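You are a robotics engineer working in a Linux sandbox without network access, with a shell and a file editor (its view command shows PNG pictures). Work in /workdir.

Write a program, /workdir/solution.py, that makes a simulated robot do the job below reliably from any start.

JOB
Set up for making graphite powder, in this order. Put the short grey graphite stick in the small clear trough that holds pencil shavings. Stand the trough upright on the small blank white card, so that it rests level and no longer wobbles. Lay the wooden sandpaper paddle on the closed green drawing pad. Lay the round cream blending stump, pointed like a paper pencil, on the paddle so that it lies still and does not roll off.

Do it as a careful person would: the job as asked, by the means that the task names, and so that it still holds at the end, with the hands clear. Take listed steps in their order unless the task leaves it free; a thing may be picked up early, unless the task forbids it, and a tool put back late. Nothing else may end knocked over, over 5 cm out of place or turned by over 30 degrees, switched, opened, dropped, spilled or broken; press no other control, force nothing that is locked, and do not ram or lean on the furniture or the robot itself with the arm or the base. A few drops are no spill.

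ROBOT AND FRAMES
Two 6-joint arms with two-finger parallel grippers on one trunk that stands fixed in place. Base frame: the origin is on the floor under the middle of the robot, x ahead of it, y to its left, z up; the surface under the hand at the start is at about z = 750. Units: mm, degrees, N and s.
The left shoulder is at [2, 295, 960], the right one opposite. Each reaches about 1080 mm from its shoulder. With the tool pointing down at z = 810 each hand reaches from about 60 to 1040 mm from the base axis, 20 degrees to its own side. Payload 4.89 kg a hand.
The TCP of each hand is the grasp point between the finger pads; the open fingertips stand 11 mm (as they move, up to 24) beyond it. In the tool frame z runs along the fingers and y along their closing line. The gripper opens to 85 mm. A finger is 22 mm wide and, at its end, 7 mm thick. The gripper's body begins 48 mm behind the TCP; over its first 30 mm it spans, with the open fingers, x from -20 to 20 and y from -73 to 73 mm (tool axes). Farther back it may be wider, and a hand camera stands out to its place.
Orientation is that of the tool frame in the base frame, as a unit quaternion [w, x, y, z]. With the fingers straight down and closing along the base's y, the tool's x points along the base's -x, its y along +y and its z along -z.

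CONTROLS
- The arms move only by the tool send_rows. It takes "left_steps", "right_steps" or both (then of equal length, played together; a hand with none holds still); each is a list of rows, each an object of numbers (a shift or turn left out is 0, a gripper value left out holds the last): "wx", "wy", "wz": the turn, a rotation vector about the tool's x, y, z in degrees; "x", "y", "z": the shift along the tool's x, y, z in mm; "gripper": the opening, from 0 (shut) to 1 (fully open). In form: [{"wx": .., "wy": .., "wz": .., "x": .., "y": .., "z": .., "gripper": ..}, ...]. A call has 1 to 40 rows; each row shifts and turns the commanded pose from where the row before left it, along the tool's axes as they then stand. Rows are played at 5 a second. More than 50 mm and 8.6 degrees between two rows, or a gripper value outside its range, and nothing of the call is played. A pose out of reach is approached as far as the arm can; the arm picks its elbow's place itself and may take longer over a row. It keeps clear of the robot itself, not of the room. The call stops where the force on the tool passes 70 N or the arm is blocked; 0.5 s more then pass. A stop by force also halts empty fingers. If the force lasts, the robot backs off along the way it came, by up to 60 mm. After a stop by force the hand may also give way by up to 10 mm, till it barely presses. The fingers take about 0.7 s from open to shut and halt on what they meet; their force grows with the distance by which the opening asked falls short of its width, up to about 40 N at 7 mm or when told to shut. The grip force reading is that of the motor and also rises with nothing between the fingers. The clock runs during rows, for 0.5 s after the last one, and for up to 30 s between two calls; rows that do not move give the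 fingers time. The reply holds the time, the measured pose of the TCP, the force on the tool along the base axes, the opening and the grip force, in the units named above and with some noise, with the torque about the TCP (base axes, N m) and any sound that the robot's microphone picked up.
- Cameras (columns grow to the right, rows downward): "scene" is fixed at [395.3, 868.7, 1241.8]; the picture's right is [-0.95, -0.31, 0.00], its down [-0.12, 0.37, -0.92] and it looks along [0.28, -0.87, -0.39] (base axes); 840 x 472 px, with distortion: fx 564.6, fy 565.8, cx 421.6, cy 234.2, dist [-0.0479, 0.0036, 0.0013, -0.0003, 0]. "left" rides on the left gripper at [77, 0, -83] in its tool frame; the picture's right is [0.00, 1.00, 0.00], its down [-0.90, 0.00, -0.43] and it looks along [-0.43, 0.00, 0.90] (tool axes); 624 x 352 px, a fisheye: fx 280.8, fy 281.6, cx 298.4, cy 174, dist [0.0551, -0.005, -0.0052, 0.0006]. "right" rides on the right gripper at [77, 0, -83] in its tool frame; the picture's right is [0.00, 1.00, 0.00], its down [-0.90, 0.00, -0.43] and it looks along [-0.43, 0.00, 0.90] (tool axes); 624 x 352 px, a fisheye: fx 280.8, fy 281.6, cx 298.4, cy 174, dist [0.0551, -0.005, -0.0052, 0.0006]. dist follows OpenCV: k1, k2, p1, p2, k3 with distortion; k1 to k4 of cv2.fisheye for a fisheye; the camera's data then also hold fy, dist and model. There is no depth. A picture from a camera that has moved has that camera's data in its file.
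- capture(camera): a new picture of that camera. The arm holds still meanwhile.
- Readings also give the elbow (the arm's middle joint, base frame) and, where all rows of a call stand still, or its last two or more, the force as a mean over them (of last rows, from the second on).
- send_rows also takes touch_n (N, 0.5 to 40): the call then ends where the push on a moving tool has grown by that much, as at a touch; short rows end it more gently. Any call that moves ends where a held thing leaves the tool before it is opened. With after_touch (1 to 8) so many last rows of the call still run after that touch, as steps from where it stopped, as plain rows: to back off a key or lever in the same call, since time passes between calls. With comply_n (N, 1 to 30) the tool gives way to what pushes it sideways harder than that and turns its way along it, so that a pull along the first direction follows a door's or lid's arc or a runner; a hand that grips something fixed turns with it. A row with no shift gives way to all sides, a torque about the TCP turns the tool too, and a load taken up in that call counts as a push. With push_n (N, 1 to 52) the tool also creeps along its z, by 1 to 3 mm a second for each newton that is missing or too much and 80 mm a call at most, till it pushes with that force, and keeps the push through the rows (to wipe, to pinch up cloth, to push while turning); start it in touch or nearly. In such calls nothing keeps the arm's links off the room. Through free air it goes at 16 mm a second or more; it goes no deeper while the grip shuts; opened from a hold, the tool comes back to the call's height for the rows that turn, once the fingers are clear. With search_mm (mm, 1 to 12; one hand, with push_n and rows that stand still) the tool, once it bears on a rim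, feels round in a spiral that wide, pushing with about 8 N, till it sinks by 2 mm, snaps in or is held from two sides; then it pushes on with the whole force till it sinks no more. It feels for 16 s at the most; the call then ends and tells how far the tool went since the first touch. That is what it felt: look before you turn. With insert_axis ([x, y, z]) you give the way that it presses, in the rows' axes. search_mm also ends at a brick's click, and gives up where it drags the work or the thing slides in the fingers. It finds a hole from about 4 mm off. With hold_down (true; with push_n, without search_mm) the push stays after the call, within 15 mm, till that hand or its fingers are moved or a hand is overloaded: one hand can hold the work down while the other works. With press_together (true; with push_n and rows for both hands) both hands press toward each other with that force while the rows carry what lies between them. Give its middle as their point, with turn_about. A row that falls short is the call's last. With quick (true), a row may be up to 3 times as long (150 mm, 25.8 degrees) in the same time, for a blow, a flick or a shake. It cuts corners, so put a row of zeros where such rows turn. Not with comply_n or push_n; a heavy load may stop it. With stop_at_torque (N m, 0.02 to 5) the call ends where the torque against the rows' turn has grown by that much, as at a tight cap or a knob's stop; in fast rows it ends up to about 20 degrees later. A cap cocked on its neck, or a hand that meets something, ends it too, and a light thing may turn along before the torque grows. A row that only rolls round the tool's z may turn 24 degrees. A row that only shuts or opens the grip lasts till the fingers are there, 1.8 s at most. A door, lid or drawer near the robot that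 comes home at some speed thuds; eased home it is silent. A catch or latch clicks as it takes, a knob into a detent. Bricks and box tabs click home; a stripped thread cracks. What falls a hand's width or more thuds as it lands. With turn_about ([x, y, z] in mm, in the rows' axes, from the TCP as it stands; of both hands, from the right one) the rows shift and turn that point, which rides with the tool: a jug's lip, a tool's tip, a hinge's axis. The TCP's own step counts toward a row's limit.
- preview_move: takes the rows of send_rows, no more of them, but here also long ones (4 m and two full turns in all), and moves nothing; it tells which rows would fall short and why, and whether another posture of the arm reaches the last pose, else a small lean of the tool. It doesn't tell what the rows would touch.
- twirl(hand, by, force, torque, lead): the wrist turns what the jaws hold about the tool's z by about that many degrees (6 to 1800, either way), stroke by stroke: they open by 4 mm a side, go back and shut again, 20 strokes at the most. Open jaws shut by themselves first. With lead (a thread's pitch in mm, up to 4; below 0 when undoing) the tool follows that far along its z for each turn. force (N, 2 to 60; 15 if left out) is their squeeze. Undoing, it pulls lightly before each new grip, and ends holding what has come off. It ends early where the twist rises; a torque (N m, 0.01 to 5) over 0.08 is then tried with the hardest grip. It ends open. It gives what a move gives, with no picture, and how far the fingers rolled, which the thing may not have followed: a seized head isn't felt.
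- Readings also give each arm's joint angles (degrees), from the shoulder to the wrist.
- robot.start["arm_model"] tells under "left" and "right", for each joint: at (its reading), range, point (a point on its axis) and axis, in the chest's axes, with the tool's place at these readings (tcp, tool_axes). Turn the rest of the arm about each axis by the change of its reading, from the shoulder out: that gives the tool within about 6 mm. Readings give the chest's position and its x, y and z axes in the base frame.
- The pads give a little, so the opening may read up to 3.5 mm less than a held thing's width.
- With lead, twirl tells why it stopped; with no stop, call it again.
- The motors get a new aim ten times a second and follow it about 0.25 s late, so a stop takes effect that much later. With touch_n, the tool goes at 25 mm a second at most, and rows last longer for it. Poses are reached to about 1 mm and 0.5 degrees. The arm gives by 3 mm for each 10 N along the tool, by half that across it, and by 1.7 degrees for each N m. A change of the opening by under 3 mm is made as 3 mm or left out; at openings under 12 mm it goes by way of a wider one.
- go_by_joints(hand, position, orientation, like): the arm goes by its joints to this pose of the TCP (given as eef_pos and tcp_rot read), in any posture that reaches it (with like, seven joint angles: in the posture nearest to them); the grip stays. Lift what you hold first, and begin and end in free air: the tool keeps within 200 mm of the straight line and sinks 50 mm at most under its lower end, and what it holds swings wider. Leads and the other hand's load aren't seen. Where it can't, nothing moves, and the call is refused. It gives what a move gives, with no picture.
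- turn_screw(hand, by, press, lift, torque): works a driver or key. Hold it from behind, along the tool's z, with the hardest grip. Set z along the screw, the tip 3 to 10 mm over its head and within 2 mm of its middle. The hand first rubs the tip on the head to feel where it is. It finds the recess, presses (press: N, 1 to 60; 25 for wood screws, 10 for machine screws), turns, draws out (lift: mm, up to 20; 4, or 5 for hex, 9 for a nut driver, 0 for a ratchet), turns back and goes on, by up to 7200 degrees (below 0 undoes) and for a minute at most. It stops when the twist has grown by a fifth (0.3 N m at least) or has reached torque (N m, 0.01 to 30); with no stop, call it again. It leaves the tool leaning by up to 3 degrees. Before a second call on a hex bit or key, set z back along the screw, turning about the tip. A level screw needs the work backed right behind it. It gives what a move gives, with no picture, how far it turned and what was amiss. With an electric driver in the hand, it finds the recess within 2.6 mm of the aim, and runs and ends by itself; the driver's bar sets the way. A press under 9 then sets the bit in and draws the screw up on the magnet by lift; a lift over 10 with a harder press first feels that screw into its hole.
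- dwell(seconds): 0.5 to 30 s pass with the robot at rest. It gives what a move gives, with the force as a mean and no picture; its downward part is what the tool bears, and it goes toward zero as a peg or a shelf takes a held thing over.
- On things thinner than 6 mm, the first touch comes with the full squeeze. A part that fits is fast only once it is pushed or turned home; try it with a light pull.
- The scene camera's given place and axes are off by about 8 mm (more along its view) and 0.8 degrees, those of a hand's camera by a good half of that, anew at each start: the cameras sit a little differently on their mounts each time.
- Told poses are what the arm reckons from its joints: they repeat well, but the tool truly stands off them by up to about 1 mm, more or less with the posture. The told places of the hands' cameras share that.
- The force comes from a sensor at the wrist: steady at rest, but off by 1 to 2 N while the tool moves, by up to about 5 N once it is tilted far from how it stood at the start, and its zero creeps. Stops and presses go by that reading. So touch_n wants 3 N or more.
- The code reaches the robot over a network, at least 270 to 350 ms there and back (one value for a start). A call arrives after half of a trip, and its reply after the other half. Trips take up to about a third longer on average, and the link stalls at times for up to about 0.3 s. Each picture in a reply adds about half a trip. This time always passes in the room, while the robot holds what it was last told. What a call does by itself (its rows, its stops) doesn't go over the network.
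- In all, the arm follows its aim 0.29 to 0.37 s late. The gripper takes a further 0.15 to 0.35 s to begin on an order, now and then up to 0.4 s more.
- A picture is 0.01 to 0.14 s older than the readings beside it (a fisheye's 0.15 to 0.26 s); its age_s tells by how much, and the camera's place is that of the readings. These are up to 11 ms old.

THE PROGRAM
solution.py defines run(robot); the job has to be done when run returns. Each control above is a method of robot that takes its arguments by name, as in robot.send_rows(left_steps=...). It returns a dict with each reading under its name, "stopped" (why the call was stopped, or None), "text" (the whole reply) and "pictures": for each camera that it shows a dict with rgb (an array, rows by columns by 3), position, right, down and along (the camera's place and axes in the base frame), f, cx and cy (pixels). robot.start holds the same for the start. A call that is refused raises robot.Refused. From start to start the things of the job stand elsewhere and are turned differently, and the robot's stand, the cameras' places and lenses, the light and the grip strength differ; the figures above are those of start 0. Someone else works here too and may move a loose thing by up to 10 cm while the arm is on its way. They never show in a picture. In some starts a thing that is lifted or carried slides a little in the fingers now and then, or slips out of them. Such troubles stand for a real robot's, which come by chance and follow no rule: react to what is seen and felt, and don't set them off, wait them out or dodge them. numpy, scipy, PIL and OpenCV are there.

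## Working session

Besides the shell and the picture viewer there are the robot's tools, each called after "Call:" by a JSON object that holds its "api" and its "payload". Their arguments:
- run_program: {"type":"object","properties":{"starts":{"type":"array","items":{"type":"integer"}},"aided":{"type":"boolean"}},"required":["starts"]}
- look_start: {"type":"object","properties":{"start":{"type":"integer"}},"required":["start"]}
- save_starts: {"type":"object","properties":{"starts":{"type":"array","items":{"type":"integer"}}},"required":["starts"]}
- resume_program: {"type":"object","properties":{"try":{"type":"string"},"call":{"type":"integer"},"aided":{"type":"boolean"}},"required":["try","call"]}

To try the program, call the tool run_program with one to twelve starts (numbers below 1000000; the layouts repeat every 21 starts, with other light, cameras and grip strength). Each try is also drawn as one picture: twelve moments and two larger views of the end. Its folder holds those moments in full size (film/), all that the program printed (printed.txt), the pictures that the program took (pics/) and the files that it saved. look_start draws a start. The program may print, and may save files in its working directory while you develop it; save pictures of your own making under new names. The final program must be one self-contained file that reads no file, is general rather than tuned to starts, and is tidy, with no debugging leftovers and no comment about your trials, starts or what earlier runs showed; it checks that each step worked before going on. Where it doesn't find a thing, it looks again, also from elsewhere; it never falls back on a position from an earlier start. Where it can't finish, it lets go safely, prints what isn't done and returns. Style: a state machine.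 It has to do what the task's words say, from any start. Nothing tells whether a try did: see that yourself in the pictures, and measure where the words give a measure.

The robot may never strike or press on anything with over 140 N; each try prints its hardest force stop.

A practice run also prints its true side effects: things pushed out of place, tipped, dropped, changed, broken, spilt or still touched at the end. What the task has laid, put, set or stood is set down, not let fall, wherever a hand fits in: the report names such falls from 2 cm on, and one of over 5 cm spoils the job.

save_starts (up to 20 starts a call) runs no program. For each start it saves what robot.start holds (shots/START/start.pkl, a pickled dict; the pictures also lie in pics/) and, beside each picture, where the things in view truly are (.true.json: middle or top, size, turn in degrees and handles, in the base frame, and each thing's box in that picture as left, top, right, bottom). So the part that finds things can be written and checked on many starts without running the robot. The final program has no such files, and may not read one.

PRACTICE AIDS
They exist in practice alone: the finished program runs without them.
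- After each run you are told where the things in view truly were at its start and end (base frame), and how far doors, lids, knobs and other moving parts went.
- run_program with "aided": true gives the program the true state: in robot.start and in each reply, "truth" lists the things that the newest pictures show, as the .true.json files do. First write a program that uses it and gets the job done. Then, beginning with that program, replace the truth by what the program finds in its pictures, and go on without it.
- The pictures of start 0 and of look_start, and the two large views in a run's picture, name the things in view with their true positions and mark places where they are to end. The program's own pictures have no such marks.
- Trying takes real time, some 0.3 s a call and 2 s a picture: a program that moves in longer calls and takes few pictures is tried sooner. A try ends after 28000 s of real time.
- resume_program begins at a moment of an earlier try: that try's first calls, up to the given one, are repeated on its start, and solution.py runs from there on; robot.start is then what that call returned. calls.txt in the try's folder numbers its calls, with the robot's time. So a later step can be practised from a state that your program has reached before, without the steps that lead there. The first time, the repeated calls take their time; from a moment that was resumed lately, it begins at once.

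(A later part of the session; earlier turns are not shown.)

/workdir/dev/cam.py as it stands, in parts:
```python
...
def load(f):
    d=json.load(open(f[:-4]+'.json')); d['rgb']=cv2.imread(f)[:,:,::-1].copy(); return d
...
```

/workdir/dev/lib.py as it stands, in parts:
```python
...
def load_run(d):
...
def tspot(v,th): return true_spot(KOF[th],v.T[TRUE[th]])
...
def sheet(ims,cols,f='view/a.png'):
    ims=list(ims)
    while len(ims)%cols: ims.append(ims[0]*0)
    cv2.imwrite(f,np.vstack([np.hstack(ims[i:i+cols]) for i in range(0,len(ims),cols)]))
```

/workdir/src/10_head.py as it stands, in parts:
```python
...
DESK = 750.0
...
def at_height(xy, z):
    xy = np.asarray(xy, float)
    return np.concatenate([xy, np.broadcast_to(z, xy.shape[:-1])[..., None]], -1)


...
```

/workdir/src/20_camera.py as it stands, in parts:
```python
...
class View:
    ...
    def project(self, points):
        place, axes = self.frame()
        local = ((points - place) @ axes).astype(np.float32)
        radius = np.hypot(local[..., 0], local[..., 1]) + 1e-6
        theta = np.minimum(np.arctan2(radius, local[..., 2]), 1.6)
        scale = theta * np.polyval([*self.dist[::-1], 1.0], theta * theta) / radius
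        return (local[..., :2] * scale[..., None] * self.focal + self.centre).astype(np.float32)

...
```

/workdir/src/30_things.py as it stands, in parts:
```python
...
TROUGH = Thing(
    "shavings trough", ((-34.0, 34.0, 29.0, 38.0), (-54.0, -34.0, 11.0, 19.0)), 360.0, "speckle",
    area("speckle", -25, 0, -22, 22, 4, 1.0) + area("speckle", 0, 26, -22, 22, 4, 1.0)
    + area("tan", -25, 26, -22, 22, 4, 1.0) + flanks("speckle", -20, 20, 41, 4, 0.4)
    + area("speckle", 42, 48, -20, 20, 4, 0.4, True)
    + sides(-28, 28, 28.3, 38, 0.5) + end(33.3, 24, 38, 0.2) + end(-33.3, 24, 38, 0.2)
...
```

```bash
cd /workdir && cat src/70_planning.py
```

```text
# ---------------------------------------------------------------- planning

HOVER = 70.0        # the empty hand looks from this far over its grasp
CARRY = 18.0        # a load travels this far over the desk
LOAD_GAP = 12.0     # and this far over anything else
HAND_GAP = 25.0
SQUEEZE = 4.0       # the fingers are told to close this much beyond a thing's width
RELEASE = 8.0       # and to open this much wider than it


def hand_points(opening):
    """Points on the hand's surface, in the tool frame; closer together on the fingers."""
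    points = []
    for x0, x1, y0, y1, z0, z1 in gripper_boxes(opening):
        spacing = 6 if z1 > -15 else 14
        points += [at_height(lattice(x0, x1, y0, y1, spacing), z) for z in (z1, max(z0, z1 - 45))]
    return np.concatenate(points)


@dataclass
class Grip:
    """How a hand holds a thing: at `u` along it, turned against it, with the TCP at a height over its underside."""
    hand: str
    u: float
    width: float
    opening: float
    flip: float
    pitch: float
    roll: float
    height: float
    cost: float = 0.0

    def poses(self, reach, spots, floor, roll=0.0):
        """The hand's poses for the thing at these spots."""
        spots = np.reshape(spots, (-1, 3))
        poses = np.c_[to_desk(spots, [(self.u, 0)])[:, 0], np.full(len(spots), floor + self.height),
                      spots[:, 2] + self.flip, np.tile((self.pitch, roll), (len(spots), 1))]
        poses[:, :2] -= (fingertip_reach(self.width) - 3) * tool_axes(poses)[:, :2, 2]
        return reach.unwound(poses)

    def spot(self, pose):
        """Where the held thing is, and the height of its underside."""
        xy = pose[:2] + (fingertip_reach(self.width) - 3) * tool_axes(pose)[:2, 2]
        yaw = pose[3] - self.flip
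        return np.r_[xy - self.u * heading(yaw), yaw], pose[2] - self.height

    def load_points(self, thing, pose):
        """The held thing's underside in the tool frame."""
        spot, floor = self.spot(pose)
        return (at_height(to_desk(spot, thing.footprint(7)), floor) - pose[:3]) @ tool_axes(pose)


def reach_cost(reach, poses, rise):
    """Infinite where the arm can't take a pose or rise over it; dear near full stretch."""
    spare = np.minimum(reach.spare(poses), reach.spare(poses + (0, 0, rise, 0, 0, 0)))
    return np.where(spare > 0, 0.25 * np.maximum(25 - spare, 0), np.inf)


def crowding(relief, pose, points):
    """The fingers' gap over what is under them, and a cost for things close beside the hand."""
    gaps = [relief.gap(pose[None], points, margin)[0] for margin in Relief.MARGINS]
    return gaps[0], 7.0 * (gaps[1] < -1) + 2.0 * (gaps[2] < -1)


def possible_grips(thing, scene, arms, relief):
    """All ways to take a thing where it lies, the best first."""
    spot, floor = scene.spots[thing], scene.floors[thing]
    pitches = [p for p in range(-32, 33, 8) if abs(p) <= thing.max_pitch]
    rolls = sorted({share * thing.max_roll for share in (-1, -0.5, 0, 0.5, 1)})
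    found = []
    for (u, width, tips, cost), room in itertools.product(thing.grips, (20, 11)):
        opening = width + room
        points = np.concatenate([hand_points(opening), hand_points(width)])
        for hand, flip, pitch, roll in itertools.product(HANDS, (0, 180), pitches, rolls):
            height = tips - (points @ tool_axes((0, 0, 0, 0, pitch, roll))[2]).min()
            grip = Grip(hand, u, width, opening, flip, pitch, roll, height,
                        cost + 3 * (room < 20) + 0.3 * abs(pitch) + 0.9 * abs(roll))
            pose = grip.poses(arms.reach[hand], spot, floor, roll)[0]
            grip.cost += reach_cost(arms.reach[hand], pose, HOVER - 20)
            if np.isfinite(grip.cost):
                gap, crowded = crowding(relief, pose, points)
                if gap > -1.2:
                    grip.height += max(0.8 - gap, 0)
                    grip.cost += crowded + 3 * (gap < 0.8)
                    found.append(grip)
    return sorted(found, key=lambda grip: grip.cost)


@dataclass
class Places:
    """Spots where a thing may be set down, all at one height."""
    spots: np.ndarray
    costs: np.ndarray
    floor: float
    rise: float = CARRY     # the hand stops this far over a place to look at it,
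    back: float = 0.0       # and this far short of it


def places_on(thing, target, scene):
    """The places for a thing on its target; those in the middle and wholly on it are the cheapest."""
    local = thing.rests
    room = inside(target.bed, to_desk(local, thing.footprint(200))).min(1)
    costs = 0.04 * np.linalg.norm(local[:, :2] - local[0, :2], axis=1) + 0.6 * (min(room.max(), 12) - room).clip(0)
    spot = scene.spots[target]
    spots = np.c_[to_desk(spot, local[:, :2]), spot[2] + local[:, 2]]
    good = (inside(target.bed, to_desk(local, thing.bearing)).min(1) > 4) & scene.on_desk(spots[:, :2])
    return Places(spots[good], costs[good], scene.floors[target] + target.bed[3],
                  max(CARRY, target.height - target.bed[3] + LOAD_GAP), 45.0 * (target is PAD))


def free_places(thing, scene, relief):
    """Bare places near the middle of the desk, where either hand can take a thing up again."""
    spots = np.array([(x, y, yaw) for x, y in lattice(400, 760, -300, 300, 40) for yaw in range(0, 360, 30)])
    under = to_desk(spots, thing.footprint(10))
    good = (relief.at(under, 16).max(1) == 0) & scene.on_desk(under - (20, 0)).all(1)
    return Places(spots[good], 0.05 * np.abs(spots[good, 1]) + 0.02 * np.abs(spots[good, 0] - 580), DESK)


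def route(reach, scene, relief, start, goal, points, loaded):
    """The lowest way for a hand from one pose to another, and its cost; None if there is none."""
    chord = goal[:2] - start[:2]
    distance = np.linalg.norm(chord)
    across = np.array([-chord[1], chord[0]]) / max(distance, 1)
    best = None
    for swerve in (0, 80, -80, 160, -160, 240, -240) if distance > 60 else (0,):
        count = int(max((distance + abs(swerve)) / 22, np.linalg.norm(goal[3:] - start[3:]) / 6)) + 2
        share = np.linspace(0, 1, count)
        path = start + np.outer(share, goal - start)
        path[:, :2] += np.outer(np.sin(np.pi * share), across * swerve)
        path[:, 0] = np.maximum(path[:, 0], min(start[0], goal[0], 340))
        path[:, 2] = min(start[2], goal[2])
        from_ends = np.min([np.abs(path - pose)[:, [0, 1, 3]].sum(1) for pose in (start, goal)], 0)
        gaps = [relief.gap(path, points, margin) for margin in Relief.MARGINS]
        lift = ((LOAD_GAP if loaded else HAND_GAP) - np.choose(np.digitize(from_ends, (25, 60)), gaps)).clip(0)
        lift[[0, -1]] = np.maximum(lift[[0, -1]], (start[2], goal[2]) - path[0, 2])
        steps = np.abs(np.subtract.outer(np.arange(count), np.arange(count)))
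        path[:, 2] += (lift - 15 * np.maximum(steps - 1, 0)).max(1)
        if reach.spare(path).min() > -2:
            length = np.linalg.norm(np.diff(path[:, :3], axis=0), axis=1).sum()
            cost = 0.005 * length + 0.03 * lift.max()
            if loaded:
                cost += 0.1 * lift.mean() + 0.05 * lift.max() + 20 * np.mean(~scene.on_desk(path[:, :2] - (25, 0)))
            if best is None or cost < best[1]:
                best = np.vstack([path, goal]), cost
    return best


@dataclass
class Transfer:
    grip: Grip
    pick: np.ndarray
    put: np.ndarray
    cost: float
    lookout: np.ndarray = None


def plan_transfer(thing, grips, places, scene, arms, relief, held_at=None):
    """The cheapest grip and place between which the hand can carry a thing; None if there is none."""
    options, cheapest = [], np.inf
    for grip in grips if len(places.spots) else ():
        if grip.cost > cheapest + 15:
            break
        reach = arms.reach[grip.hand]
        pick = held_at if held_at is not None else grip.poses(
            reach, scene.spots[thing], scene.floors[thing], grip.roll)[0]
        puts = grip.poses(reach, places.spots, places.floor)
        costs = grip.cost + places.costs + reach_cost(reach, puts, HOVER - 20) + 0.02 * np.abs(puts[:, 3] - pick[3])
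        costs += 0.004 * np.linalg.norm(puts[:, :2] - pick[:2], axis=1)
        cheapest = min(cheapest, costs.min())
        options += [Transfer(grip, pick, puts[i], costs[i])
                    for i in np.argsort(costs)[:4 if held_at is None else 40] if np.isfinite(costs[i])]
    best, routed = None, 0
    for option in sorted(options, key=lambda option: option.cost)[:400]:
        if routed >= (60 if best is None else 10):
            break
        grip, reach = option.grip, arms.reach[option.grip.hand]
        gap, crowded = crowding(relief, option.put, hand_points(grip.width + RELEASE))
        load = grip.load_points(thing, option.put)
        if gap < -1.2 or relief.gap(option.put[None], load, 3)[0] < -1.2:
            continue
        option.lookout = option.put + np.r_[-places.back * heading(option.put[3]), places.rise, 0, 0, 0]
        points = np.concatenate([hand_points(grip.width), load])
        if reach.spare(option.lookout) < 0 or relief.gap(option.lookout[None], points, 8)[0] < LOAD_GAP - 2:
            option.lookout[:2] = option.put[:2]
        start = option.pick + (0, 0, CARRY * (held_at is None), 0, 0, 0)
        way, routed = route(reach, scene, relief, start, option.lookout, points, True), routed + 1
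        if way is not None:
            option.cost += crowded + way[1]
            best = option if best is None or option.cost < best.cost else best
    return best
```

```bash
cd /workdir && cat src/80_job.py; cat dev/debug.py dev/lib.py
```

```text
# ---------------------------------------------------------------- the job

# Poses of the right hand; the left one takes their mirror images, in an order that keeps the two apart.
TOUR = np.array([(430, -170, 1020, 0, -8, 0), (540, -480, 1020, 75, 0, 0), (780, -520, 1020, 90, 0, 0),
                 (800, -330, 1020, 0, 10, 0), (800, -160, 1020, -85, 0, 0), (680, -120, 1020, 0, 0, 0),
                 (560, -140, 1020, -85, 0, 0)], float)
PARKED = np.array([360, -600, 1000, -20, 0, 0], float)
MIRROR = {"right": np.ones(6), "left": np.array([1, -1, 1, -1, 1, -1])}
MAX_VISITS = 14


def apart(thing, spot, other):
    """How far the ends of a thing lie apart between two spots."""
    turn = np.radians(wrap(spot[2] - other[2], thing.period))
    return np.linalg.norm(spot[:2] - other[:2]) + abs(turn) * thing.length / 2


class Job:
    """A state machine: each state is a method that returns the next one."""

    def __init__(self, robot):
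        self.robot, self.arms = robot, Arms(robot)
        self.scene = self.thing = self.target = self.transfer = self.sought = None
        self.put_on = None      # the target of the present transfer; None for a place on the bare desk
        self.blocked_at = None  # where the fingers last met something on their way down
        self.inspected = False

    def run(self):
        state, visits = self.survey, Counter()
        try:
            while state is not None:
                visits[state.__name__, self.thing] += 1
                if visits[state.__name__, self.thing] > MAX_VISITS:
                    raise Stuck(f"too many attempts to {state.__name__.replace('_', ' ')}")
                state = state()
        except (Stuck, self.robot.Refused) as trouble:
            self.give_up(trouble)

    # ------------------------------------------------------------ states

    def survey(self):
        """Looks over the whole desk, tunes the cameras and finds the things."""
        views = [self.arms.view_of(hand, self.robot.start["pictures"][hand]) for hand in HANDS] + self.tour(0)
        if not calibrate(views, self.arms.mounts):
            views += self.tour(1)
            calibrate(views, self.arms.mounts)
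        self.scene = Scene(views)
        self.scene.find_anywhere(THINGS, views, self.arms.can_reach)
        return self.choose_step

    def choose_step(self):
        for thing, target in STEPS:
            if not self.scene.lies_on(thing, target):
                self.thing, self.target, self.inspected = thing, target, False
                return self.plan
        return self.review

    def plan(self):
        """Chooses hand, grip and place; if no hand can do it in one go, a place in between."""
        scene, thing = self.scene, self.thing
        for needed in (thing, self.target):
            if needed not in scene.spots:
                self.sought = needed
                return self.search_desk
        relief = scene.relief(thing)
        grips = possible_grips(thing, scene, self.arms, relief)
        self.put_on = self.target
        self.transfer = plan_transfer(thing, grips, places_on(thing, self.target, scene), scene, self.arms, relief)
        if self.transfer is None and not self.inspected:
            return self.inspect
        if self.transfer is None:
            self.put_on = None
            self.transfer = plan_transfer(thing, grips, free_places(thing, scene, relief), scene, self.arms, relief)
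        if self.transfer is None:
            raise Stuck(f"no hand can take the {thing.name} where it lies")
        return self.approach

    def inspect(self):
        """Looks closely round the thing and its target, to learn how much room there really is."""
        self.inspected = True
        for thing in (self.thing, self.target):
            views = list(self.looks_at(self.scene.spots[thing]))
            if views and self.scene.find_near(thing, views):
                self.scene.clutter.erase(thing, self.scene.spots[thing])
        return self.plan

    def approach(self):
        """Hovers over the thing and checks that it still lies there."""
        grip, planned = self.transfer.grip, self.scene.spots[self.thing]
        self.make_room_for(grip.hand)
        self.arms.grip(grip.hand, grip.opening)
        if not self.travel(grip.hand, self.hover_over(self.transfer.pick)):
            return self.plan
        if not self.scene.find_near(self.thing, [self.look(grip.hand)]):
            self.sought = self.thing
            return self.search_near
        return self.grasp if apart(self.thing, self.scene.spots[self.thing], planned) < 7 else self.choose_step

    def grasp(self):
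        arms, grip, spot = self.arms, self.transfer.grip, self.scene.spots[self.thing]
        hover = arms.pose[grip.hand].copy()
        pick = grip.poses(arms.reach[grip.hand], spot, self.scene.floors[self.thing], grip.roll)[0]
        pick[3] = hover[3] + wrap(pick[3] - hover[3])
        arms.move({grip.hand: np.r_[pick[:2], hover[2], pick[3:]]})
        if arms.shift_to(grip.hand, pick[2] + 6, 5.0, touch_n=5):
            arms.shift_to(grip.hand, pick[2], 2.0, touch_n=4)
        short = arms.pose[grip.hand][2] - pick[2]
        met_before = self.blocked_at is not None and apart(self.thing, spot, self.blocked_at) < 7
        if short < 3 or (met_before and short < 25):
            arms.grip(grip.hand, grip.width - SQUEEZE)
            if arms.holds(grip.hand, grip.width):
                return self.lift
            arms.grip(grip.hand, grip.opening)
        self.blocked_at = spot if short >= 3 else None
        arms.shift_to(grip.hand, hover[2], 10.0)
        return self.plan

    def lift(self):
        grip = self.transfer.grip
        self.transfer.pick = self.arms.pose[grip.hand].copy()
        self.arms.shift_to(grip.hand, self.transfer.pick[2] + CARRY, 6.0)
        return self.carry if self.arms.holds(grip.hand, grip.width) else self.recover

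    def carry(self):
        grip = self.transfer.grip
        self.travel(grip.hand, self.transfer.lookout, loaded=True)
        return self.aim if self.arms.holds(grip.hand, grip.width) else self.recover

    def aim(self):
        """Checks how the load sits in the fingers and where its target lies now."""
        arms, scene, grip = self.arms, self.scene, self.transfer.grip
        if self.put_on is None:
            return self.set_down
        lookout, views = arms.pose[grip.hand].copy(), []
        for ahead in (0, -70, 70):
            if ahead and not self.travel(grip.hand, lookout + np.r_[ahead * heading(lookout[3]), 0, 0, 0, 0], True):
                continue
            view = arms.look(grip.hand)
            if not arms.holds(grip.hand, grip.width):
                return self.recover
            grip.u -= slide(self.thing, view, *grip.spot(arms.pose[grip.hand]))
            views.append(view.without(self.thing.corners(*grip.spot(arms.pose[grip.hand]))))
            if scene.find_near(self.put_on, views):
                break
        else:
            return self.put_back
        transfer = plan_transfer(self.thing, [grip], places_on(self.thing, self.put_on, scene), scene, arms,
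                                 scene.relief(self.thing), arms.pose[grip.hand])
        if transfer is None:
            return self.put_back
        self.transfer = replace(transfer, pick=self.transfer.pick)
        return self.set_down if np.abs(transfer.lookout - arms.pose[grip.hand]).max() < 20 else self.carry

    def put_back(self):
        """Returns the load to where it was taken, as its target is lost or out of this grip's reach."""
        pick = self.transfer.pick
        self.transfer = replace(self.transfer, put=pick, lookout=pick + (0, 0, CARRY, 0, 0, 0))
        self.sought, self.put_on = self.put_on, None
        return self.carry

    def set_down(self):
        """Lowers the load until it bears on something, and lets go there."""
        arms, grip, put = self.arms, self.transfer.grip, self.transfer.put
        lookout = arms.pose[grip.hand].copy()
        arms.move({grip.hand: np.r_[put[:2], lookout[2], put[3:]]}, 15.0)
        touched = not (arms.shift_to(grip.hand, put[2] + 7, 4.0, touch_n=4)
                       and arms.shift_to(grip.hand, put[2] - 5, 1.0, touch_n=3))
        if touched and 2.5 < arms.pose[grip.hand][2] - put[2] < 16 and arms.holds(grip.hand, grip.width):
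            arms.shift_to(grip.hand, put[2] - 1, 1.0, touch_n=8)
        if not arms.holds(grip.hand, grip.width):
            return self.recover
        if not touched or arms.pose[grip.hand][2] - put[2] > 12:
            arms.shift_to(grip.hand, lookout[2], 8.0)
            return self.carry
        arms.grip(grip.hand, grip.width + RELEASE)
        self.scene.note(self.thing, grip.spot(arms.pose[grip.hand])[0])
        arms.wait(0.5)
        arms.shift_to(grip.hand, arms.pose[grip.hand][2] + 15, 5.0)
        arms.move({grip.hand: self.hover_over(put)}, 20.0)
        return self.verify

    def verify(self):
        """Checks from above that the thing lies where it was put."""
        hand = self.transfer.grip.hand
        if self.put_on is None:
            return self.plan if self.sought is None else self.search_near
        self.arms.wait(1.5)
        views = [self.look(hand)]
        for thing in (self.target, self.thing):
            if not self.scene.find_near(thing, views):
                self.sought = thing
                return self.search_near
        return self.choose_step

    def recover(self):
        """The load has left the fingers: it is looked for round the place where that happened."""
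        grip = self.transfer.grip
        self.scene.note(self.thing, grip.spot(self.arms.pose[grip.hand])[0])
        self.let_go(grip.hand)
        self.arms.wait(2.0)
        self.sought = self.thing
        return self.search_near

    def search_near(self):
        views = []
        for view in self.looks_at(self.scene.spots[self.sought]):
            views.append(view)
            if self.scene.find_near(self.sought, views, 190.0):
                self.sought = None
                return self.choose_step
        self.scene.forget(self.sought)
        return self.search_desk

    def search_desk(self):
        for variant in (1, 2):
            if not self.scene.find_anywhere([self.sought], self.tour(variant), self.arms.can_reach):
                self.sought = None
                return self.choose_step
        raise Stuck(f"the {self.sought.name} is not to be found")

    def review(self):
        """Looks at both piles once more: all has to lie as asked, and lie still."""
        for pile in ((CARD, TROUGH, STICK), (PAD, PADDLE, STUMP)):
            views, missing = [], pile
            for view in self.looks_at(self.scene.spots[pile[1]]):
                views.append(view)
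                missing = [thing for thing in pile if not self.scene.find_near(thing, views)]
                if not missing:
                    break
            if missing:
                self.sought = missing[0]
                return self.search_near
        return self.watch if all(self.scene.lies_on(*step) for step in STEPS) else self.choose_step

    def watch(self):
        """Makes sure that the stump does not creep."""
        hand, before = self.looking_hand, self.scene.spots[STUMP]
        self.arms.wait(4.0)
        if self.scene.find_near(STUMP, [self.look(hand)]) and abs(to_thing(before, self.scene.spots[STUMP][:2])[1]) < 2:
            return self.finish
        return self.review

    def finish(self):
        for hand in HANDS:
            self.park(hand)
        print("Done: stick in the trough, trough on the card, paddle on the pad, stump on the paddle.")
        return None

    def give_up(self, trouble):
        print(f"Stopped: {trouble}.")
        for thing, target in STEPS:
            if self.scene is None or not self.scene.lies_on(thing, target):
                print(f"Not done: the {thing.name} is not seen {'in' if target is TROUGH else 'on'} the {target.name}.")
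        with suppress(self.robot.Refused):
            for hand in HANDS:
                self.let_go(hand)

    # ------------------------------------------------------------ moves that several states use

    def tour(self, variant):
        """Takes both cameras over the whole desk; each variant looks from other poses."""
        if self.scene is not None:
            for hand in HANDS:
                self.park(hand)
                self.arms.grip(hand, FULL_OPENING)
        poses = TOUR + np.array([(0, 0, 0, 0, 0, 0), (-35, -25, -15, 25, 0, 0), (-15, -50, -25, -25, 0, 0)])[variant]
        views = []
        for right, left in zip(poses, np.roll(poses, -2, axis=0)):
            self.arms.move({"right": right, "left": left * MIRROR["left"]}, 45.0)
            views += [self.arms.look(hand) for hand in HANDS]
        return views

    def look(self, hand):
        """A picture with an empty hand; it also clears space in the clutter."""
        view = self.arms.look(hand)
        self.scene.clutter.carve([view])
        self.looking_hand = hand
        return view

    def looks_at(self, spot):
        """Yields pictures of a place from one side after another."""
        hand = min(HANDS, key=lambda hand: np.linalg.norm(spot[:2] - self.arms.reach[hand].base[:2]))
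        reach, relief, points = self.arms.reach[hand], self.scene.relief(None), hand_points(FULL_OPENING)
        outward = np.degrees(np.arctan2(*(spot[:2] - reach.base[:2])[::-1]))
        self.make_room_for(hand)
        for turn in (0, 80, -80, 150):
            for back in (0, 50, 100, 150, 200):
                xy = spot[:2] + 10 * heading(outward + turn) - back * heading(outward)
                pose = reach.unwound(np.r_[xy, DESK + 110, outward + turn, back / 10 * (turn == 0), 0])
                pose[2] += max(20 - relief.gap(pose[None], points, 16)[0], 0)
                if reach.spare(pose) > 0 and self.travel(hand, pose):
                    self.arms.grip(hand, FULL_OPENING)
                    yield self.look(hand)
                    break

    def hover_over(self, pose):
        reach = self.arms.reach[self.transfer.grip.hand]
        raised = pose + np.outer((HOVER, HOVER - 10, HOVER - 20), (0, 0, 1, 0, 0, 0))
        return next((pose for pose in raised if reach.spare(pose) > 0), raised[-1])

    def travel(self, hand, goal, loaded=False):
        """Goes to a pose on a way that clears the relief. Returns whether the hand got there."""
        start, points = self.arms.pose[hand], hand_points(self.arms.opening(hand))
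        if loaded:
            points = np.concatenate([points, self.transfer.grip.load_points(self.thing, start)])
        relief = self.scene.relief(self.thing if loaded else None)
        way = route(self.arms.reach[hand], self.scene, relief, start, goal, points, loaded)
        return way is not None and self.arms.move({hand: way[0]}, 25.0 if loaded else 40.0)

    def park(self, hand):
        goal = PARKED * MIRROR[hand]
        if np.abs(self.arms.pose[hand] - goal).max() > 5 and not self.travel(hand, goal):
            raise Stuck(f"the {hand} hand can't get out of the way")

    def make_room_for(self, hand):
        self.park("left" if hand == "right" else "right")

    def let_go(self, hand):
        """Sets down whatever the hand still holds, opens it and lifts it clear."""
        arms = self.arms
        if arms.reading[hand + "_grasp_force"] > 5:
            arms.shift_to(hand, DESK + fingertip_reach(arms.opening(hand)), 2.0, touch_n=3)
        arms.grip(hand, arms.opening(hand) + SQUEEZE + RELEASE)
        arms.shift_to(hand, max(arms.pose[hand][2], DESK + 90), 8.0)


def run(robot):
    Job(robot).run()


# ---- development logging
import pickle as _pk, time as _time, traceback as _tb
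_LOG, _OUT, _JOB, _TRUTH = [], [], [None], {}
_NAMES = {'graphite stick': STICK, 'shavings tray': TROUGH, 'small mount board': CARD, 'sandpaper lead pointer': PADDLE, 'drawing pad': PAD, 'blending stump': STUMP}
def _say(*a): _OUT.append(' '.join(str(np.round(x, 1)) if isinstance(x, (np.ndarray, float)) else str(x) for x in a))
def _true(th):
    t = _TRUTH.get(th)
    if t is None: return None
    c = np.array(t['centre'][:2], float) + (10 * heading(t['yaw'] + 90) if th is TROUGH else 0)
    return np.r_[c, t['yaw'] + (90 if th in (STICK, TROUGH, PAD) else 0)]
def _patch(cls, name):
    def deco(f):
        old = getattr(cls, name)
        def new(self, *a, **k): return f(old, self, *a, **k)
        new.__name__ = name
        setattr(cls, name, new)
    return deco
def _log(arms, hand, pic, truth):
    j = _JOB[0]
    for t in truth or []:
        if t['name'] in _NAMES: _TRUTH[_NAMES[t['name']]] = t
    _LOG.append(dict(tag=getattr(j, 'now', 'start'), hand=hand, pic=pic, pose=arms.measured(hand), opening=arms.opening(hand), truth=truth,
                     thing=j.thing and j.thing.name, mount=arms.mounts[hand].copy(), grip=j.transfer and dict(vars(j.transfer.grip)),
                     spots=j.scene and {t.name: (s.copy(), j.scene.floors[t]) for t, s in j.scene.spots.items()}))
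@_patch(Arms, 'look')
def _(old, self, hand):
    r = self.robot.capture(camera=hand); _log(self, hand, r['pictures'][hand], r.get('truth'))
    return self.view_of(hand, r['pictures'][hand])
@_patch(Arms, 'move')
def _(old, self, paths, *a, **k):
    ok = old(self, paths, *a, **k)
    for h, p in paths.items():
        p = np.reshape(p, (-1, 6))
        if not ok or len(p) > 1: _say('    move', h, 'ok' if ok else 'SHORT', p[-1], 'top', p[:, 2].max(), 'err', self.measured(h) - p[-1], (self.reading['stopped'] or '')[:110], '' if ok else self.reading[h + '_wrist_force'])
    return ok
@_patch(Arms, 'grip')
def _(old, self, hand, o):
    old(self, hand, o); _say('    grip', hand, float(o), '->', self.opening(hand), self.reading[hand + '_grasp_force'])
@_patch(Scene, 'best_sighting')
def _(old, self, th, views, cands):
    s = old(self, th, views, cands); t = _true(th)
    _say('    see', th.name, len(views), 'NONE' if s is None else '%.2f/%.2f' % (s.score, s.seen), '' if s is None else s.spot,
         '' if s is None or t is None else 'err %s' % np.round(np.r_[to_thing(t, s.spot[:2]), wrap(s.spot[2] - t[2], th.period)], 1))
    return s
_slide = slide
def slide(th, view, spot, floor):
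    d = _slide(th, view, spot, floor); t = _true(th)
    _say('    slide', float(d), '' if t is None else 'true %s tilt %s' % (np.round(to_thing(spot, t[:2]), 1), _TRUTH[th]['tilt'])); return d
for _n in 'survey choose_step plan inspect approach grasp lift carry aim put_back set_down verify recover search_near search_desk review watch finish'.split():
    if hasattr(Job, _n):
        @_patch(Job, _n)
        def _(old, self, n=_n):
            self.now = n; _say(n, self.thing and self.thing.name, 't', self.arms.reading['t'], 'pic', len(_LOG)); c = _time.process_time()
            r = old(self); self.path.append(n); self.cpu[n] += _time.process_time() - c
            if n == 'plan' and self.transfer: g = self.transfer.grip; _say('    plan', g.hand, 'u', g.u, 'open', g.opening, 'cost', float(g.cost), float(self.transfer.cost), self.transfer.pick, self.transfer.put, 'RELAY' * (self.put_on is None))
            return r
def run(robot):
    np.set_printoptions(suppress=True, linewidth=200)
    j = _JOB[0] = Job(robot); j.path = []; j.cpu = Counter()
    for h in HANDS: _log(j.arms, h, robot.start['pictures'][h], robot.start.get('truth'))
    try: j.run()
    except Exception: _say(_tb.format_exc()); print(_tb.format_exc()[-600:])
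    finally:
        _say({k: round(v, 1) for k, v in j.cpu.items()})
        open('out.txt', 'w').write('\n'.join(_OUT) + '\n'); _pk.dump(_LOG, open('log.pkl', 'wb'))
        c = Counter(j.path); print('states', len(j.path), {k: v for k, v in c.items() if v > {'choose_step': 5, 'survey': 1, 'review': 1, 'watch': 1, 'finish': 1}.get(k, 4 if k in 'plan approach grasp lift carry aim set_down verify'.split() else 0)}, 'pics', len(_LOG))
import glob,pickle,time,sys,json
src=''.join(open(f).read() for f in sorted(glob.glob('/workdir/src/*.py')))
exec(compile(src,'all','exec'))
NAMES=dict(stick='graphite stick',trough='shavings tray',card='small mount board',paddle='sandpaper lead pointer',pad='drawing pad',stump='blending stump')
def load_log(f):
    log=pickle.load(open(f,'rb'))
    mounts={h:np.zeros(6) for h in HANDS}; views=[]
    for l in log:
        if l['hand']=='scene': continue
        if len(l['pose'])==2:
            p,R=l['pose']; y,pi,r=Rotation.from_matrix(R@TOOL_DOWN).as_euler('ZYX',degrees=True); pose=np.r_[p,y,-pi,r]
        else: pose=l['pose']
        v=View(l['hand'],l['pic'],pose,l['opening'],mounts[l['hand']]); v.tag=l['tag']; v.pose=pose; v.truth=l.get('truth'); views.append(v)
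    T={}
    for l in log:
        for t in l.get('truth') or []: T.setdefault(t['name'],t)
    return views,mounts,T
KEY=dict(stick=STICK,trough=TROUGH,card=CARD,paddle=PADDLE,pad=PAD,stump=STUMP)
def true_spot(k,t):
    dy=dict(stick=90,trough=90,pad=90).get(k,0); c=np.array(t['centre'][:2],float)
    if k=='trough': c=c+10*heading(t['yaw']+90)
    return np.r_[c,t['yaw']+dy]
def spot_err(th,s,t): return np.r_[to_thing(t,s[:2]),wrap(s[2]-t[2],th.period)]
np.set_printoptions(suppress=True,linewidth=170,precision=2)
BYNAME={t.name:t for t in THINGS}; TRUE={KEY[k]:n for k,n in NAMES.items()}; KOF={v:k for k,v in KEY.items()}
def load_run(d):
    log=pickle.load(open(d+'/log.pkl','rb')); mounts={h:np.zeros(6) for h in HANDS}; views=[]; T={}
    for l in log:
        if l['mount'].any(): mounts[l['hand']][:]=l['mount']
    for l in log:
        v=View(l['hand'],l['pic'],l['pose'],l['opening'],mounts[l['hand']]); v.tag=l['tag']; v.pose=l['pose']; v.log=l
        for t in l['truth'] or []: T[t['name']]=t
        v.T=dict(T); v.thing=BYNAME.get(l['thing']); v.grip=l['grip'] and Grip(**l['grip']); views.append(v)
    return views,mounts
def tspot(v,th): return true_spot(KOF[th],v.T[TRUE[th]])
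def tfloor(v,th): return v.T[TRUE[th]]['foot_top_z'][0]
def shown(v,things=()):
    im=v.rgb[...,::-1].copy(); c,_=cv2.findContours(v.usable,cv2.RETR_LIST,cv2.CHAIN_APPROX_NONE); im=im.astype(np.uint8); cv2.drawContours(im,c,-1,(0,0,255),1)
    for th,spot,floor in things:
        for m in th.marks:
            for p in v.project(at_height(to_desk(spot,m.points),floor+m.height)):
                if m.cue=='edge' and not m.absent: cv2.circle(im,tuple(int(x) for x in p.round()),1,(0,255,0),-1)
    return im
def sheet(ims,cols,f='view/a.png'):
    ims=list(ims)
    while len(ims)%cols: ims.append(ims[0]*0)
    cv2.imwrite(f,np.vstack([np.hstack(ims[i:i+cols]) for i in range(0,len(ims),cols)]))
```

```bash
cd /workdir && cat dev/t_marks.py dev/cal.py dev/t_clutter.py dev/t_plan.py; head -c 5000 runs/007_start1/out.txt; ls runs runs/007_start1
```

```text
import sys; sys.path.insert(0,'dev')
from lib import *
def marks(th,views,spot,floor):
    f=fit(th,views,spot,floor,2.0); r=th.length/2+40; st=float(np.clip(max(min(v.pixel_size(at_height(spot[:2],floor)) for v in views),th.length/200),.6,1.5))
    ev=Evidence(views,Grid(spot[0]-r,spot[0]+r,spot[1]-r,spot[1]+r,st))
    out=[ev.agreement(m,np.float32([f.spot]),floor+m.height,1.0) for m in th.marks]
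    return 's%.2f q%.2f v%.2f %-18s '%(f.score,f.quality,f.seen,spot_err(th,f.spot,spot).round(1))+' '.join('  --' if s[0]<.25 else '%4.0f'%(100*v[0]/s[0]) for v,s in out)
def head(th): print(th.name.ljust(58),' '.join((('!' if m.absent else '')+m.cue)[:4].rjust(4) for m in th.marks))
if __name__=='__main__':
    G=pickle.load(open('dev/gt.pkl','rb'))
    runs=[load_run(f'runs/007_start{s}')[0] for s in (0,1,4,6)]
    v6,m6,_=load_log('runs/006_start6/log.pkl')
    for h in HANDS: m6[h][:]=G[6][h]
    T={}
    for v in v6:
        v.mask_hand(1.5); T.update({t['name']:t for t in v.truth}); v.T=dict(T)
    for th in (TROUGH,STICK):
        head(th)
        for s,views in zip((0,1,4,6),runs):
            print(s,'survey'.ljust(16),marks(th,views[:16],tspot(views[15],th),DESK))
            for i,v in list(enumerate(views))[16:22 if s in(0,4) else 18]:
                w=v
                if v.tag=='aim' and v.thing is not th: w=v.without(v.thing.corners(*v.grip.spot(v.pose)))
                if th is TROUGH and v.tag=='approach' and v.thing is STICK: continue
                print(s,(v.tag+' '+v.thing.name[-6:])[:16].ljust(16),marks(th,[w],tspot(v,th),tfloor(v,th)))
        for v in v6:
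            if v.tag=='after shavings tray': print(6,v.tag[:16],marks(th,[v],tspot(v,th),tfloor(v,th)))
    for th,tags in ((CARD,['after shavings tray']),(PAD,['after sandpaper lead pointer','over sandpaper lead pointer','wait']),(PADDLE,['after sandpaper lead pointer','over blending stump','wait']),(STUMP,['over blending stump','wait'])):
        head(th)
        for s,views in zip((0,1,4,6),runs): print(s,'survey'.ljust(16),marks(th,views[:16],tspot(views[15],th),DESK))
        for tag in tags:
            v=[v for v in v6 if v.tag==tag][0]
            w=v.without([b for o in STACKING[STACKING.index(th)+1:] for b in o.corners(tspot(v,o),tfloor(v,o))])
            print(6,tag[:16].ljust(16),marks(th,[w],tspot(v,th),tfloor(v,th)))
import sys; sys.path.insert(0,'dev')
from lib import *
np.set_printoptions(suppress=True,linewidth=170)
out={}; G=pickle.load(open('dev/gt.pkl','rb')); ims=[]
def err(v,m,g):
    # error of a point 100 mm under the TCP, seen on a known plane
    X=v.tcp+v.tool[:,2]*100; pl,ax=v.frame(g); d=ax.T@(X-pl); pl,ax=v.frame(m); d=ax@d
    return v.tool.T@(pl+d*(X[2]-pl[2])/d[2]-X)
for s in range(11):
    views,mounts,T=load_log(f'runs/005_start{s}/log.pkl')
    t=time.time(); sv=[v for v in views if v.tag in('survey','start')]
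    ok=calibrate(sv,mounts); first,fit,hit,owner=calibrate.debug
    print(s,ok,len(first),'%.1fs'%(time.time()-t),(mounts['left']-G[s]['left']).round(2),(mounts['right']-G[s]['right']).round(2),err(views[0],mounts['left'],G[s]['left'])[:2].round(1),err(views[1],mounts['right'],G[s]['right'])[:2].round(1),np.bincount(owner))
    out[s]=mounts
    if s<6:
        im=np.zeros((510,780,3),np.uint8)
        for p,o in zip(hit,owner): cv2.circle(im,(int((p[1]+780)/2),int((p[0]-180)/2)),0,[(o*67)%200+55,(o*131)%200+55,(o*29)%200+55] if 0 else tuple(int(c) for c in np.random.RandomState(o).randint(60,255,3)),-1)
        ims.append(im)
pickle.dump(out,open('dev/mounts.pkl','wb'))
cv2.imwrite('view/a.png',np.vstack([np.hstack(ims[i:i+2]) for i in range(0,4,2)]))
import sys; sys.path.insert(0,'dev')
from lib import *
M=pickle.load(open('dev/mounts.pkl','rb')); ims=[]; ims2=[]
for s in map(int,sys.argv[1:]):
    views,mounts,T=load_log(f'runs/005_start{s}/log.pkl')
    for h in HANDS: mounts[h][:]=M[s][h]
    for v in views: v.mask_hand(2)
    sv=[v for v in views if v.tag in('survey','start')]
    t=time.time(); c=Clutter(sv); print(time.time()-t)
    im=cv2.applyColorMap((np.sqrt(c.heights/190)*255).astype(np.uint8),cv2.COLORMAP_JET); im[c.heights==0]=60; im[c.desk==0]=0; ims.append(im)
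    for v in sv[5:9:3]:
        d,p=bare_ground(v); im=v.rgb[...,::-1].copy(); im[d>0,1]+=70; im[p>0,2]-=90; ims2.append(im.clip(0,255).astype(np.uint8))
a=np.vstack([np.hstack(ims[i:i+2]) for i in range(0,len(ims),2)]); cv2.imwrite('view/a.png',a)
cv2.imwrite('view/b.png',np.vstack([np.hstack(ims2[i:i+2]) for i in range(0,len(ims2),2)]))
import sys; sys.path.insert(0,'dev')
from lib import *
M=pickle.load(open('dev/mounts.pkl','rb'))
class R: pass
for s in map(int,sys.argv[1:]):
    views,mounts,T=load_log(f'runs/005_start{s}/log.pkl')
    for h in HANDS: mounts[h][:]=M[s][h]
    for v in views: v.mask_hand(2)
    sv=[v for v in views if v.tag in('survey','start')]
    r=R(); r.start=pickle.load(open(f'shots/{s}/start.pkl','rb')); arms=Arms(r)
    t=time.time(); sc=Scene(sv); miss=sc.find_anywhere(THINGS,sv,arms.can_reach); print(s,'%.1f'%(time.time()-t),[m.name for m in miss],[spot_err(th,sc.spots[th],true_spot(k,T[NAMES[k]])).round() for k,th in KEY.items() if th in sc.spots])
    for th,ta in STEPS:
        t=time.time(); rel=sc.relief(th); g=possible_grips(th,sc,arms,rel); t1=time.time(); tr=plan_transfer(th,g,places_on(th,ta,sc),sc,arms,rel)
        print('  ',th.name,len(g),'%.1f+%.1fs'%(t1-t,time.time()-t1),tr and (tr.grip.hand,tr.grip.u,tr.grip.opening,round(float(tr.grip.cost),1),round(float(tr.cost),1),tr.pick.round(),tr.put.round()))
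        if tr: sc.note(th,tr.grip.spot(tr.put)[0])
survey None t 0.0 pic 2
    see white card 16 0.87/1.00 [ 591.6 -129.2   28.1] err [-0.4  0.   0.1]
    see drawing pad 16 0.77/1.00 [530.8 377.  237.8] err [-1.3  0.1 -0.2]
    see shavings trough 16 0.74/1.00 [ 522.1 -328.1  150.4] err [ 0.7 -0.6  0.4]
    see sandpaper paddle 16 0.85/1.00 [ 969.7 -260.   276.1] err [-0.  -0.3  1.1]
    see blending stump 16 0.84/1.00 [867.1 532.3  18.7] err [-1.1  0.  -0.3]
    see graphite stick 16 0.84/1.00 [ 650.5 -456.1  160. ] err [-0.4 -0.3 -1. ]
choose_step None t 32.7 pic 16
plan graphite stick t 32.7 pic 16
    plan right u 0 open 27 cost 0.0 14.5 [ 650.5 -456.1  775.8  -20.     0.     0. ] [ 522.1 -328.1  779.8  -29.6    0.     0. ] 
approach graphite stick t 32.7 pic 16
    move left ok [ 360.  600. 1000.   20.    0.   -0.] top 1020.0 err [-0.6 -0.9 -1.4  0.1  0.1 -0.2]  
    grip right 27.0 -> 26.7 0.1
    move right ok [ 650.5 -456.1  845.8  -20.     0.     0. ] top 1020.0 err [ 0.2 -0.1  0.1 -0.2 -0.1  0.1]  
    see graphite stick 1 0.85/1.00 [ 651.1 -455.6  160.9] err [ 0.   0.4 -0.1]
grasp graphite stick t 60.2 pic 17
    grip right 3.0 -> 6.8 28.0
lift graphite stick t 69.3 pic 17
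carry graphite stick t 71.0 pic 17
    move right ok [ 522.1 -328.1  825.8  -29.6    0.     0. ] top 825.8 err [ 0.4 -0.1 -0.1  0.  -0.1 -0. ]  
aim graphite stick t 75.0 pic 17
    slide 0.0 true [ 0.1 -0.1] tilt 0
    see shavings trough 1 0.66/0.62 [ 513.2 -323.1  150.4] err [10.9 -0.5  0.4]
set_down graphite stick t 75.0 pic 18
    move right SHORT [ 513.2 -323.1  786.8  -29.6    0.     0. ] top 786.8 err [ 0.8 -0.5 27.3  0.  -0.1  0.1] stopped in row 5 (right hand): the force on the tool changed by as much as was asked; the commanded pose now l [-0.1, -0.3, 0.7]
carry graphite stick t 80.5 pic 18
    move right ok [ 513.2 -323.1  825.8  -29.6    0.     0. ] top 825.8 err [-0.5 -0.4 -0.2  0.  -0.1  0.1]  
aim graphite stick t 81.8 pic 18
    slide 0.0 true [1.1 0.5] tilt 5
    see shavings trough 1 0.64/0.55 [ 510.9 -322.1  150.9] err [13.4 -0.2  0.9]
set_down graphite stick t 81.8 pic 19
    move right SHORT [ 510.9 -322.1  786.8  -29.1    0.     0. ] top 786.8 err [-0.5  0.  24.2 -0.   0.  -0.5] stopped in row 6 (right hand): the force on the tool changed by as much as was asked; the commanded pose now l [0.2, 0.1, 0.4]
carry graphite stick t 87.4 pic 19
    move right ok [ 510.9 -322.1  825.8  -29.1    0.     0. ] top 825.8 err [-0.5 -0.1  0.3 -0.   0.4  0.2]  
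aim graphite stick t 88.7 pic 19
    slide -2.8 true [0.8 0.3] tilt 8
    see shavings trough 1 0.64/0.56 [ 510.  -321.6  150.3] err [14.4 -0.3  0.3]
set_down graphite stick t 88.7 pic 20
    move right SHORT [ 507.6 -320.2  786.8  -29.7    0.     0. ] top 786.8 err [ 0.6 -0.  23.2  0.1  0.4  0.2] stopped in row 6 (right hand): the force on the tool changed by as much as was asked; the commanded pose now l [-0.4, -0.1, 0.8]
carry graphite stick t 94.4 pic 20
    move right ok [ 507.6 -320.2  825.8  -29.7    0.     0. ] top 825.8 err [-0.1  0.2  0.4  0.2 -0.1  0.1]  
aim graphite stick t 95.7 pic 20
    slide 3.2 true [3.4 0.1] tilt 13
    see shavings trough 1 0.62/0.51 [ 510.  -321.6  150.3] err [13.9  0.6  0.3]
set_down graphite stick t 95.7 pic 21
    move right SHORT [ 510.4 -321.8  786.8  -29.7    0.     0. ] top 786.8 err [-0.1 -0.5 20.3  0.2 -0.1  0.1] stopped in row 7 (right hand): the force on the tool changed by as much as was asked; the commanded pose now l [-0.3, -0.3, 0.3]
carry graphite stick t 101.8 pic 21
    move right ok [ 510.4 -321.8  825.8  -29.7    0.     0. ] top 825.8 err [-0.1  0.7  0.6 -0.4 -0.   0.1]  
aim graphite stick t 103.1 pic 21
    slide -7.8 true [ 0.3 -0.5] tilt 20
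    see shavings trough 1 0.64/0.57 [ 510.3 -321.7  150.8] err [13.6  0.6  0.8]
set_down graphite stick t 103.1 pic 22
    move right SHORT [ 503.8 -318.1  786.8  -29.2    0.     0. ] top 786.8 err [-0.  -0.1 25.3 -0.3 -0.2 -0.1] stopped in row 6 (right hand): the force on the tool changed by as much as was asked; the commanded pose now l [0.6, 0.2, 1.1]
carry graphite stick t 108.7 pic 22
    move right ok [ 503.8 -318.1  825.8  -29.2    0.     0. ] top 825.8 err [-0.2 -0.2  0.   0.2 -0.1  0.1]  
aim graphite stick t 110.0 pic 22
    slide 0.0 true [8.2 0.3] tilt 20
    see shavings trough 1 0.62/0.49 [ 510.4 -321.5  150.8] err [13.6  0.3  0.8]
set_down graphite stick t 110.0 pic 23
    move right SHORT [ 504.  -317.9  786.8  -29.2    0.     0. ] top 786.8 err [-0.1  0.7 25.4  0.2 -0.1  0.1] stopped in row 6 (right hand): the force on the tool changed by as much as was asked; the commanded pose now l [0.2, 0.0, 1.2]
carry graphite stick t 115.5 pic 23
    move right ok [ 504.  -317.9  825.8  -29.2    0.     0. ] top 825.8 err [-0.5 -0.3 -0.1 -0.3  0.4  0.2]  
aim graphite stick t 116.9 pic 23
    slide 0.0 true [8.2 0.6] tilt 19
    see shavings trough 1 0.62/0.50 [ 510.4 -321.5  150.8] err [13.6  0.3  0.8]
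set_down graphite stick t 116.9 pic 24
    move right SHORT [ 504.  -317.9  786.8  -29.2    0.     0. ] top 7runs:
003_start0
004_start0
005_start0
005_start1
005_start10
005_start2
005_start3
005_start4
005_start5
005_start6
005_start7
005_start8
005_start9
006_start6
007_start0
007_start1
007_start4
007_start6

runs/007_start1:
calls.txt
film
film.png
log.pkl
out.txt
pics
printed.txt
solution.py
```

View /workdir/start0/pics/000_scene.png

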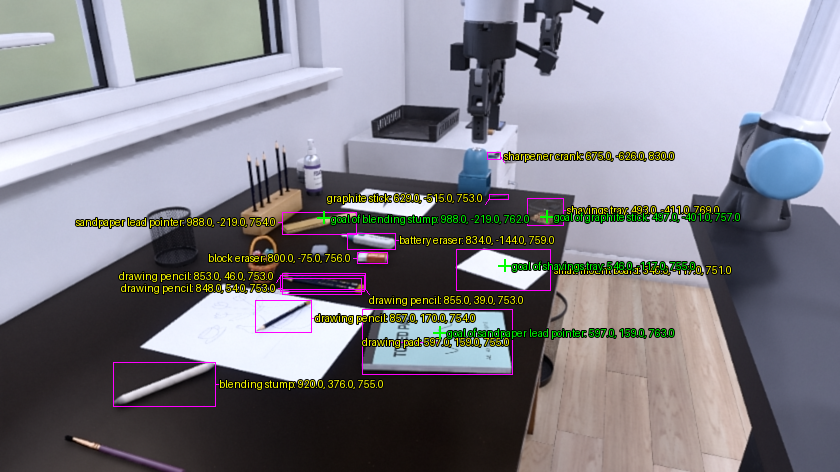

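```bash
cd /workdir && cat > /tmp/a.py <<'E'
import sys; sys.path.insert(0,'dev')
from lib import *
log=pickle.load(open('runs/007_start1/log.pkl','rb'))
print([(l['hand'],bool(l['mount'].any())) for l in log][12:22])
ims=[]
for s in (0,4):
    views,m=load_run(f'runs/007_start{s}')
    print([(i,v.tag,v.thing and v.thing.name[-5:]) for i,v in enumerate(views)][16:23])
    for i in (17,18,19,20):
        v=views[i]; p=v.project(at_height(tspot(v,TROUGH)[:2],DESK+10)); x,y=int(np.clip(p[0]-100,0,424)),int(np.clip(p[1]-100,0,152))
        ims.append(cv2.resize(v.rgb[y:y+200,x:x+200,::-1].astype(np.uint8),None,fx=2,fy=2,interpolation=cv2.INTER_CUBIC))
sheet(ims,4)
E
python /tmp/a.py
```

```text
[('left', False), ('right', False), ('left', False), ('right', False), ('right', True), ('right', True), ('right', True), ('right', True), ('right', True), ('right', True)]
[(16, 'approach', 'stick'), (17, 'aim', 'stick'), (18, 'verify', 'stick'), (19, 'search_near', 'stick'), (20, 'approach', 'rough'), (21, 'aim', 'rough'), (22, 'aim', 'rough')]
[(16, 'approach', 'stick'), (17, 'aim', 'stick'), (18, 'verify', 'stick'), (19, 'approach', 'stick'), (20, 'search_near', 'stick'), (21, 'approach', 'rough'), (22, 'aim', 'rough')]
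```

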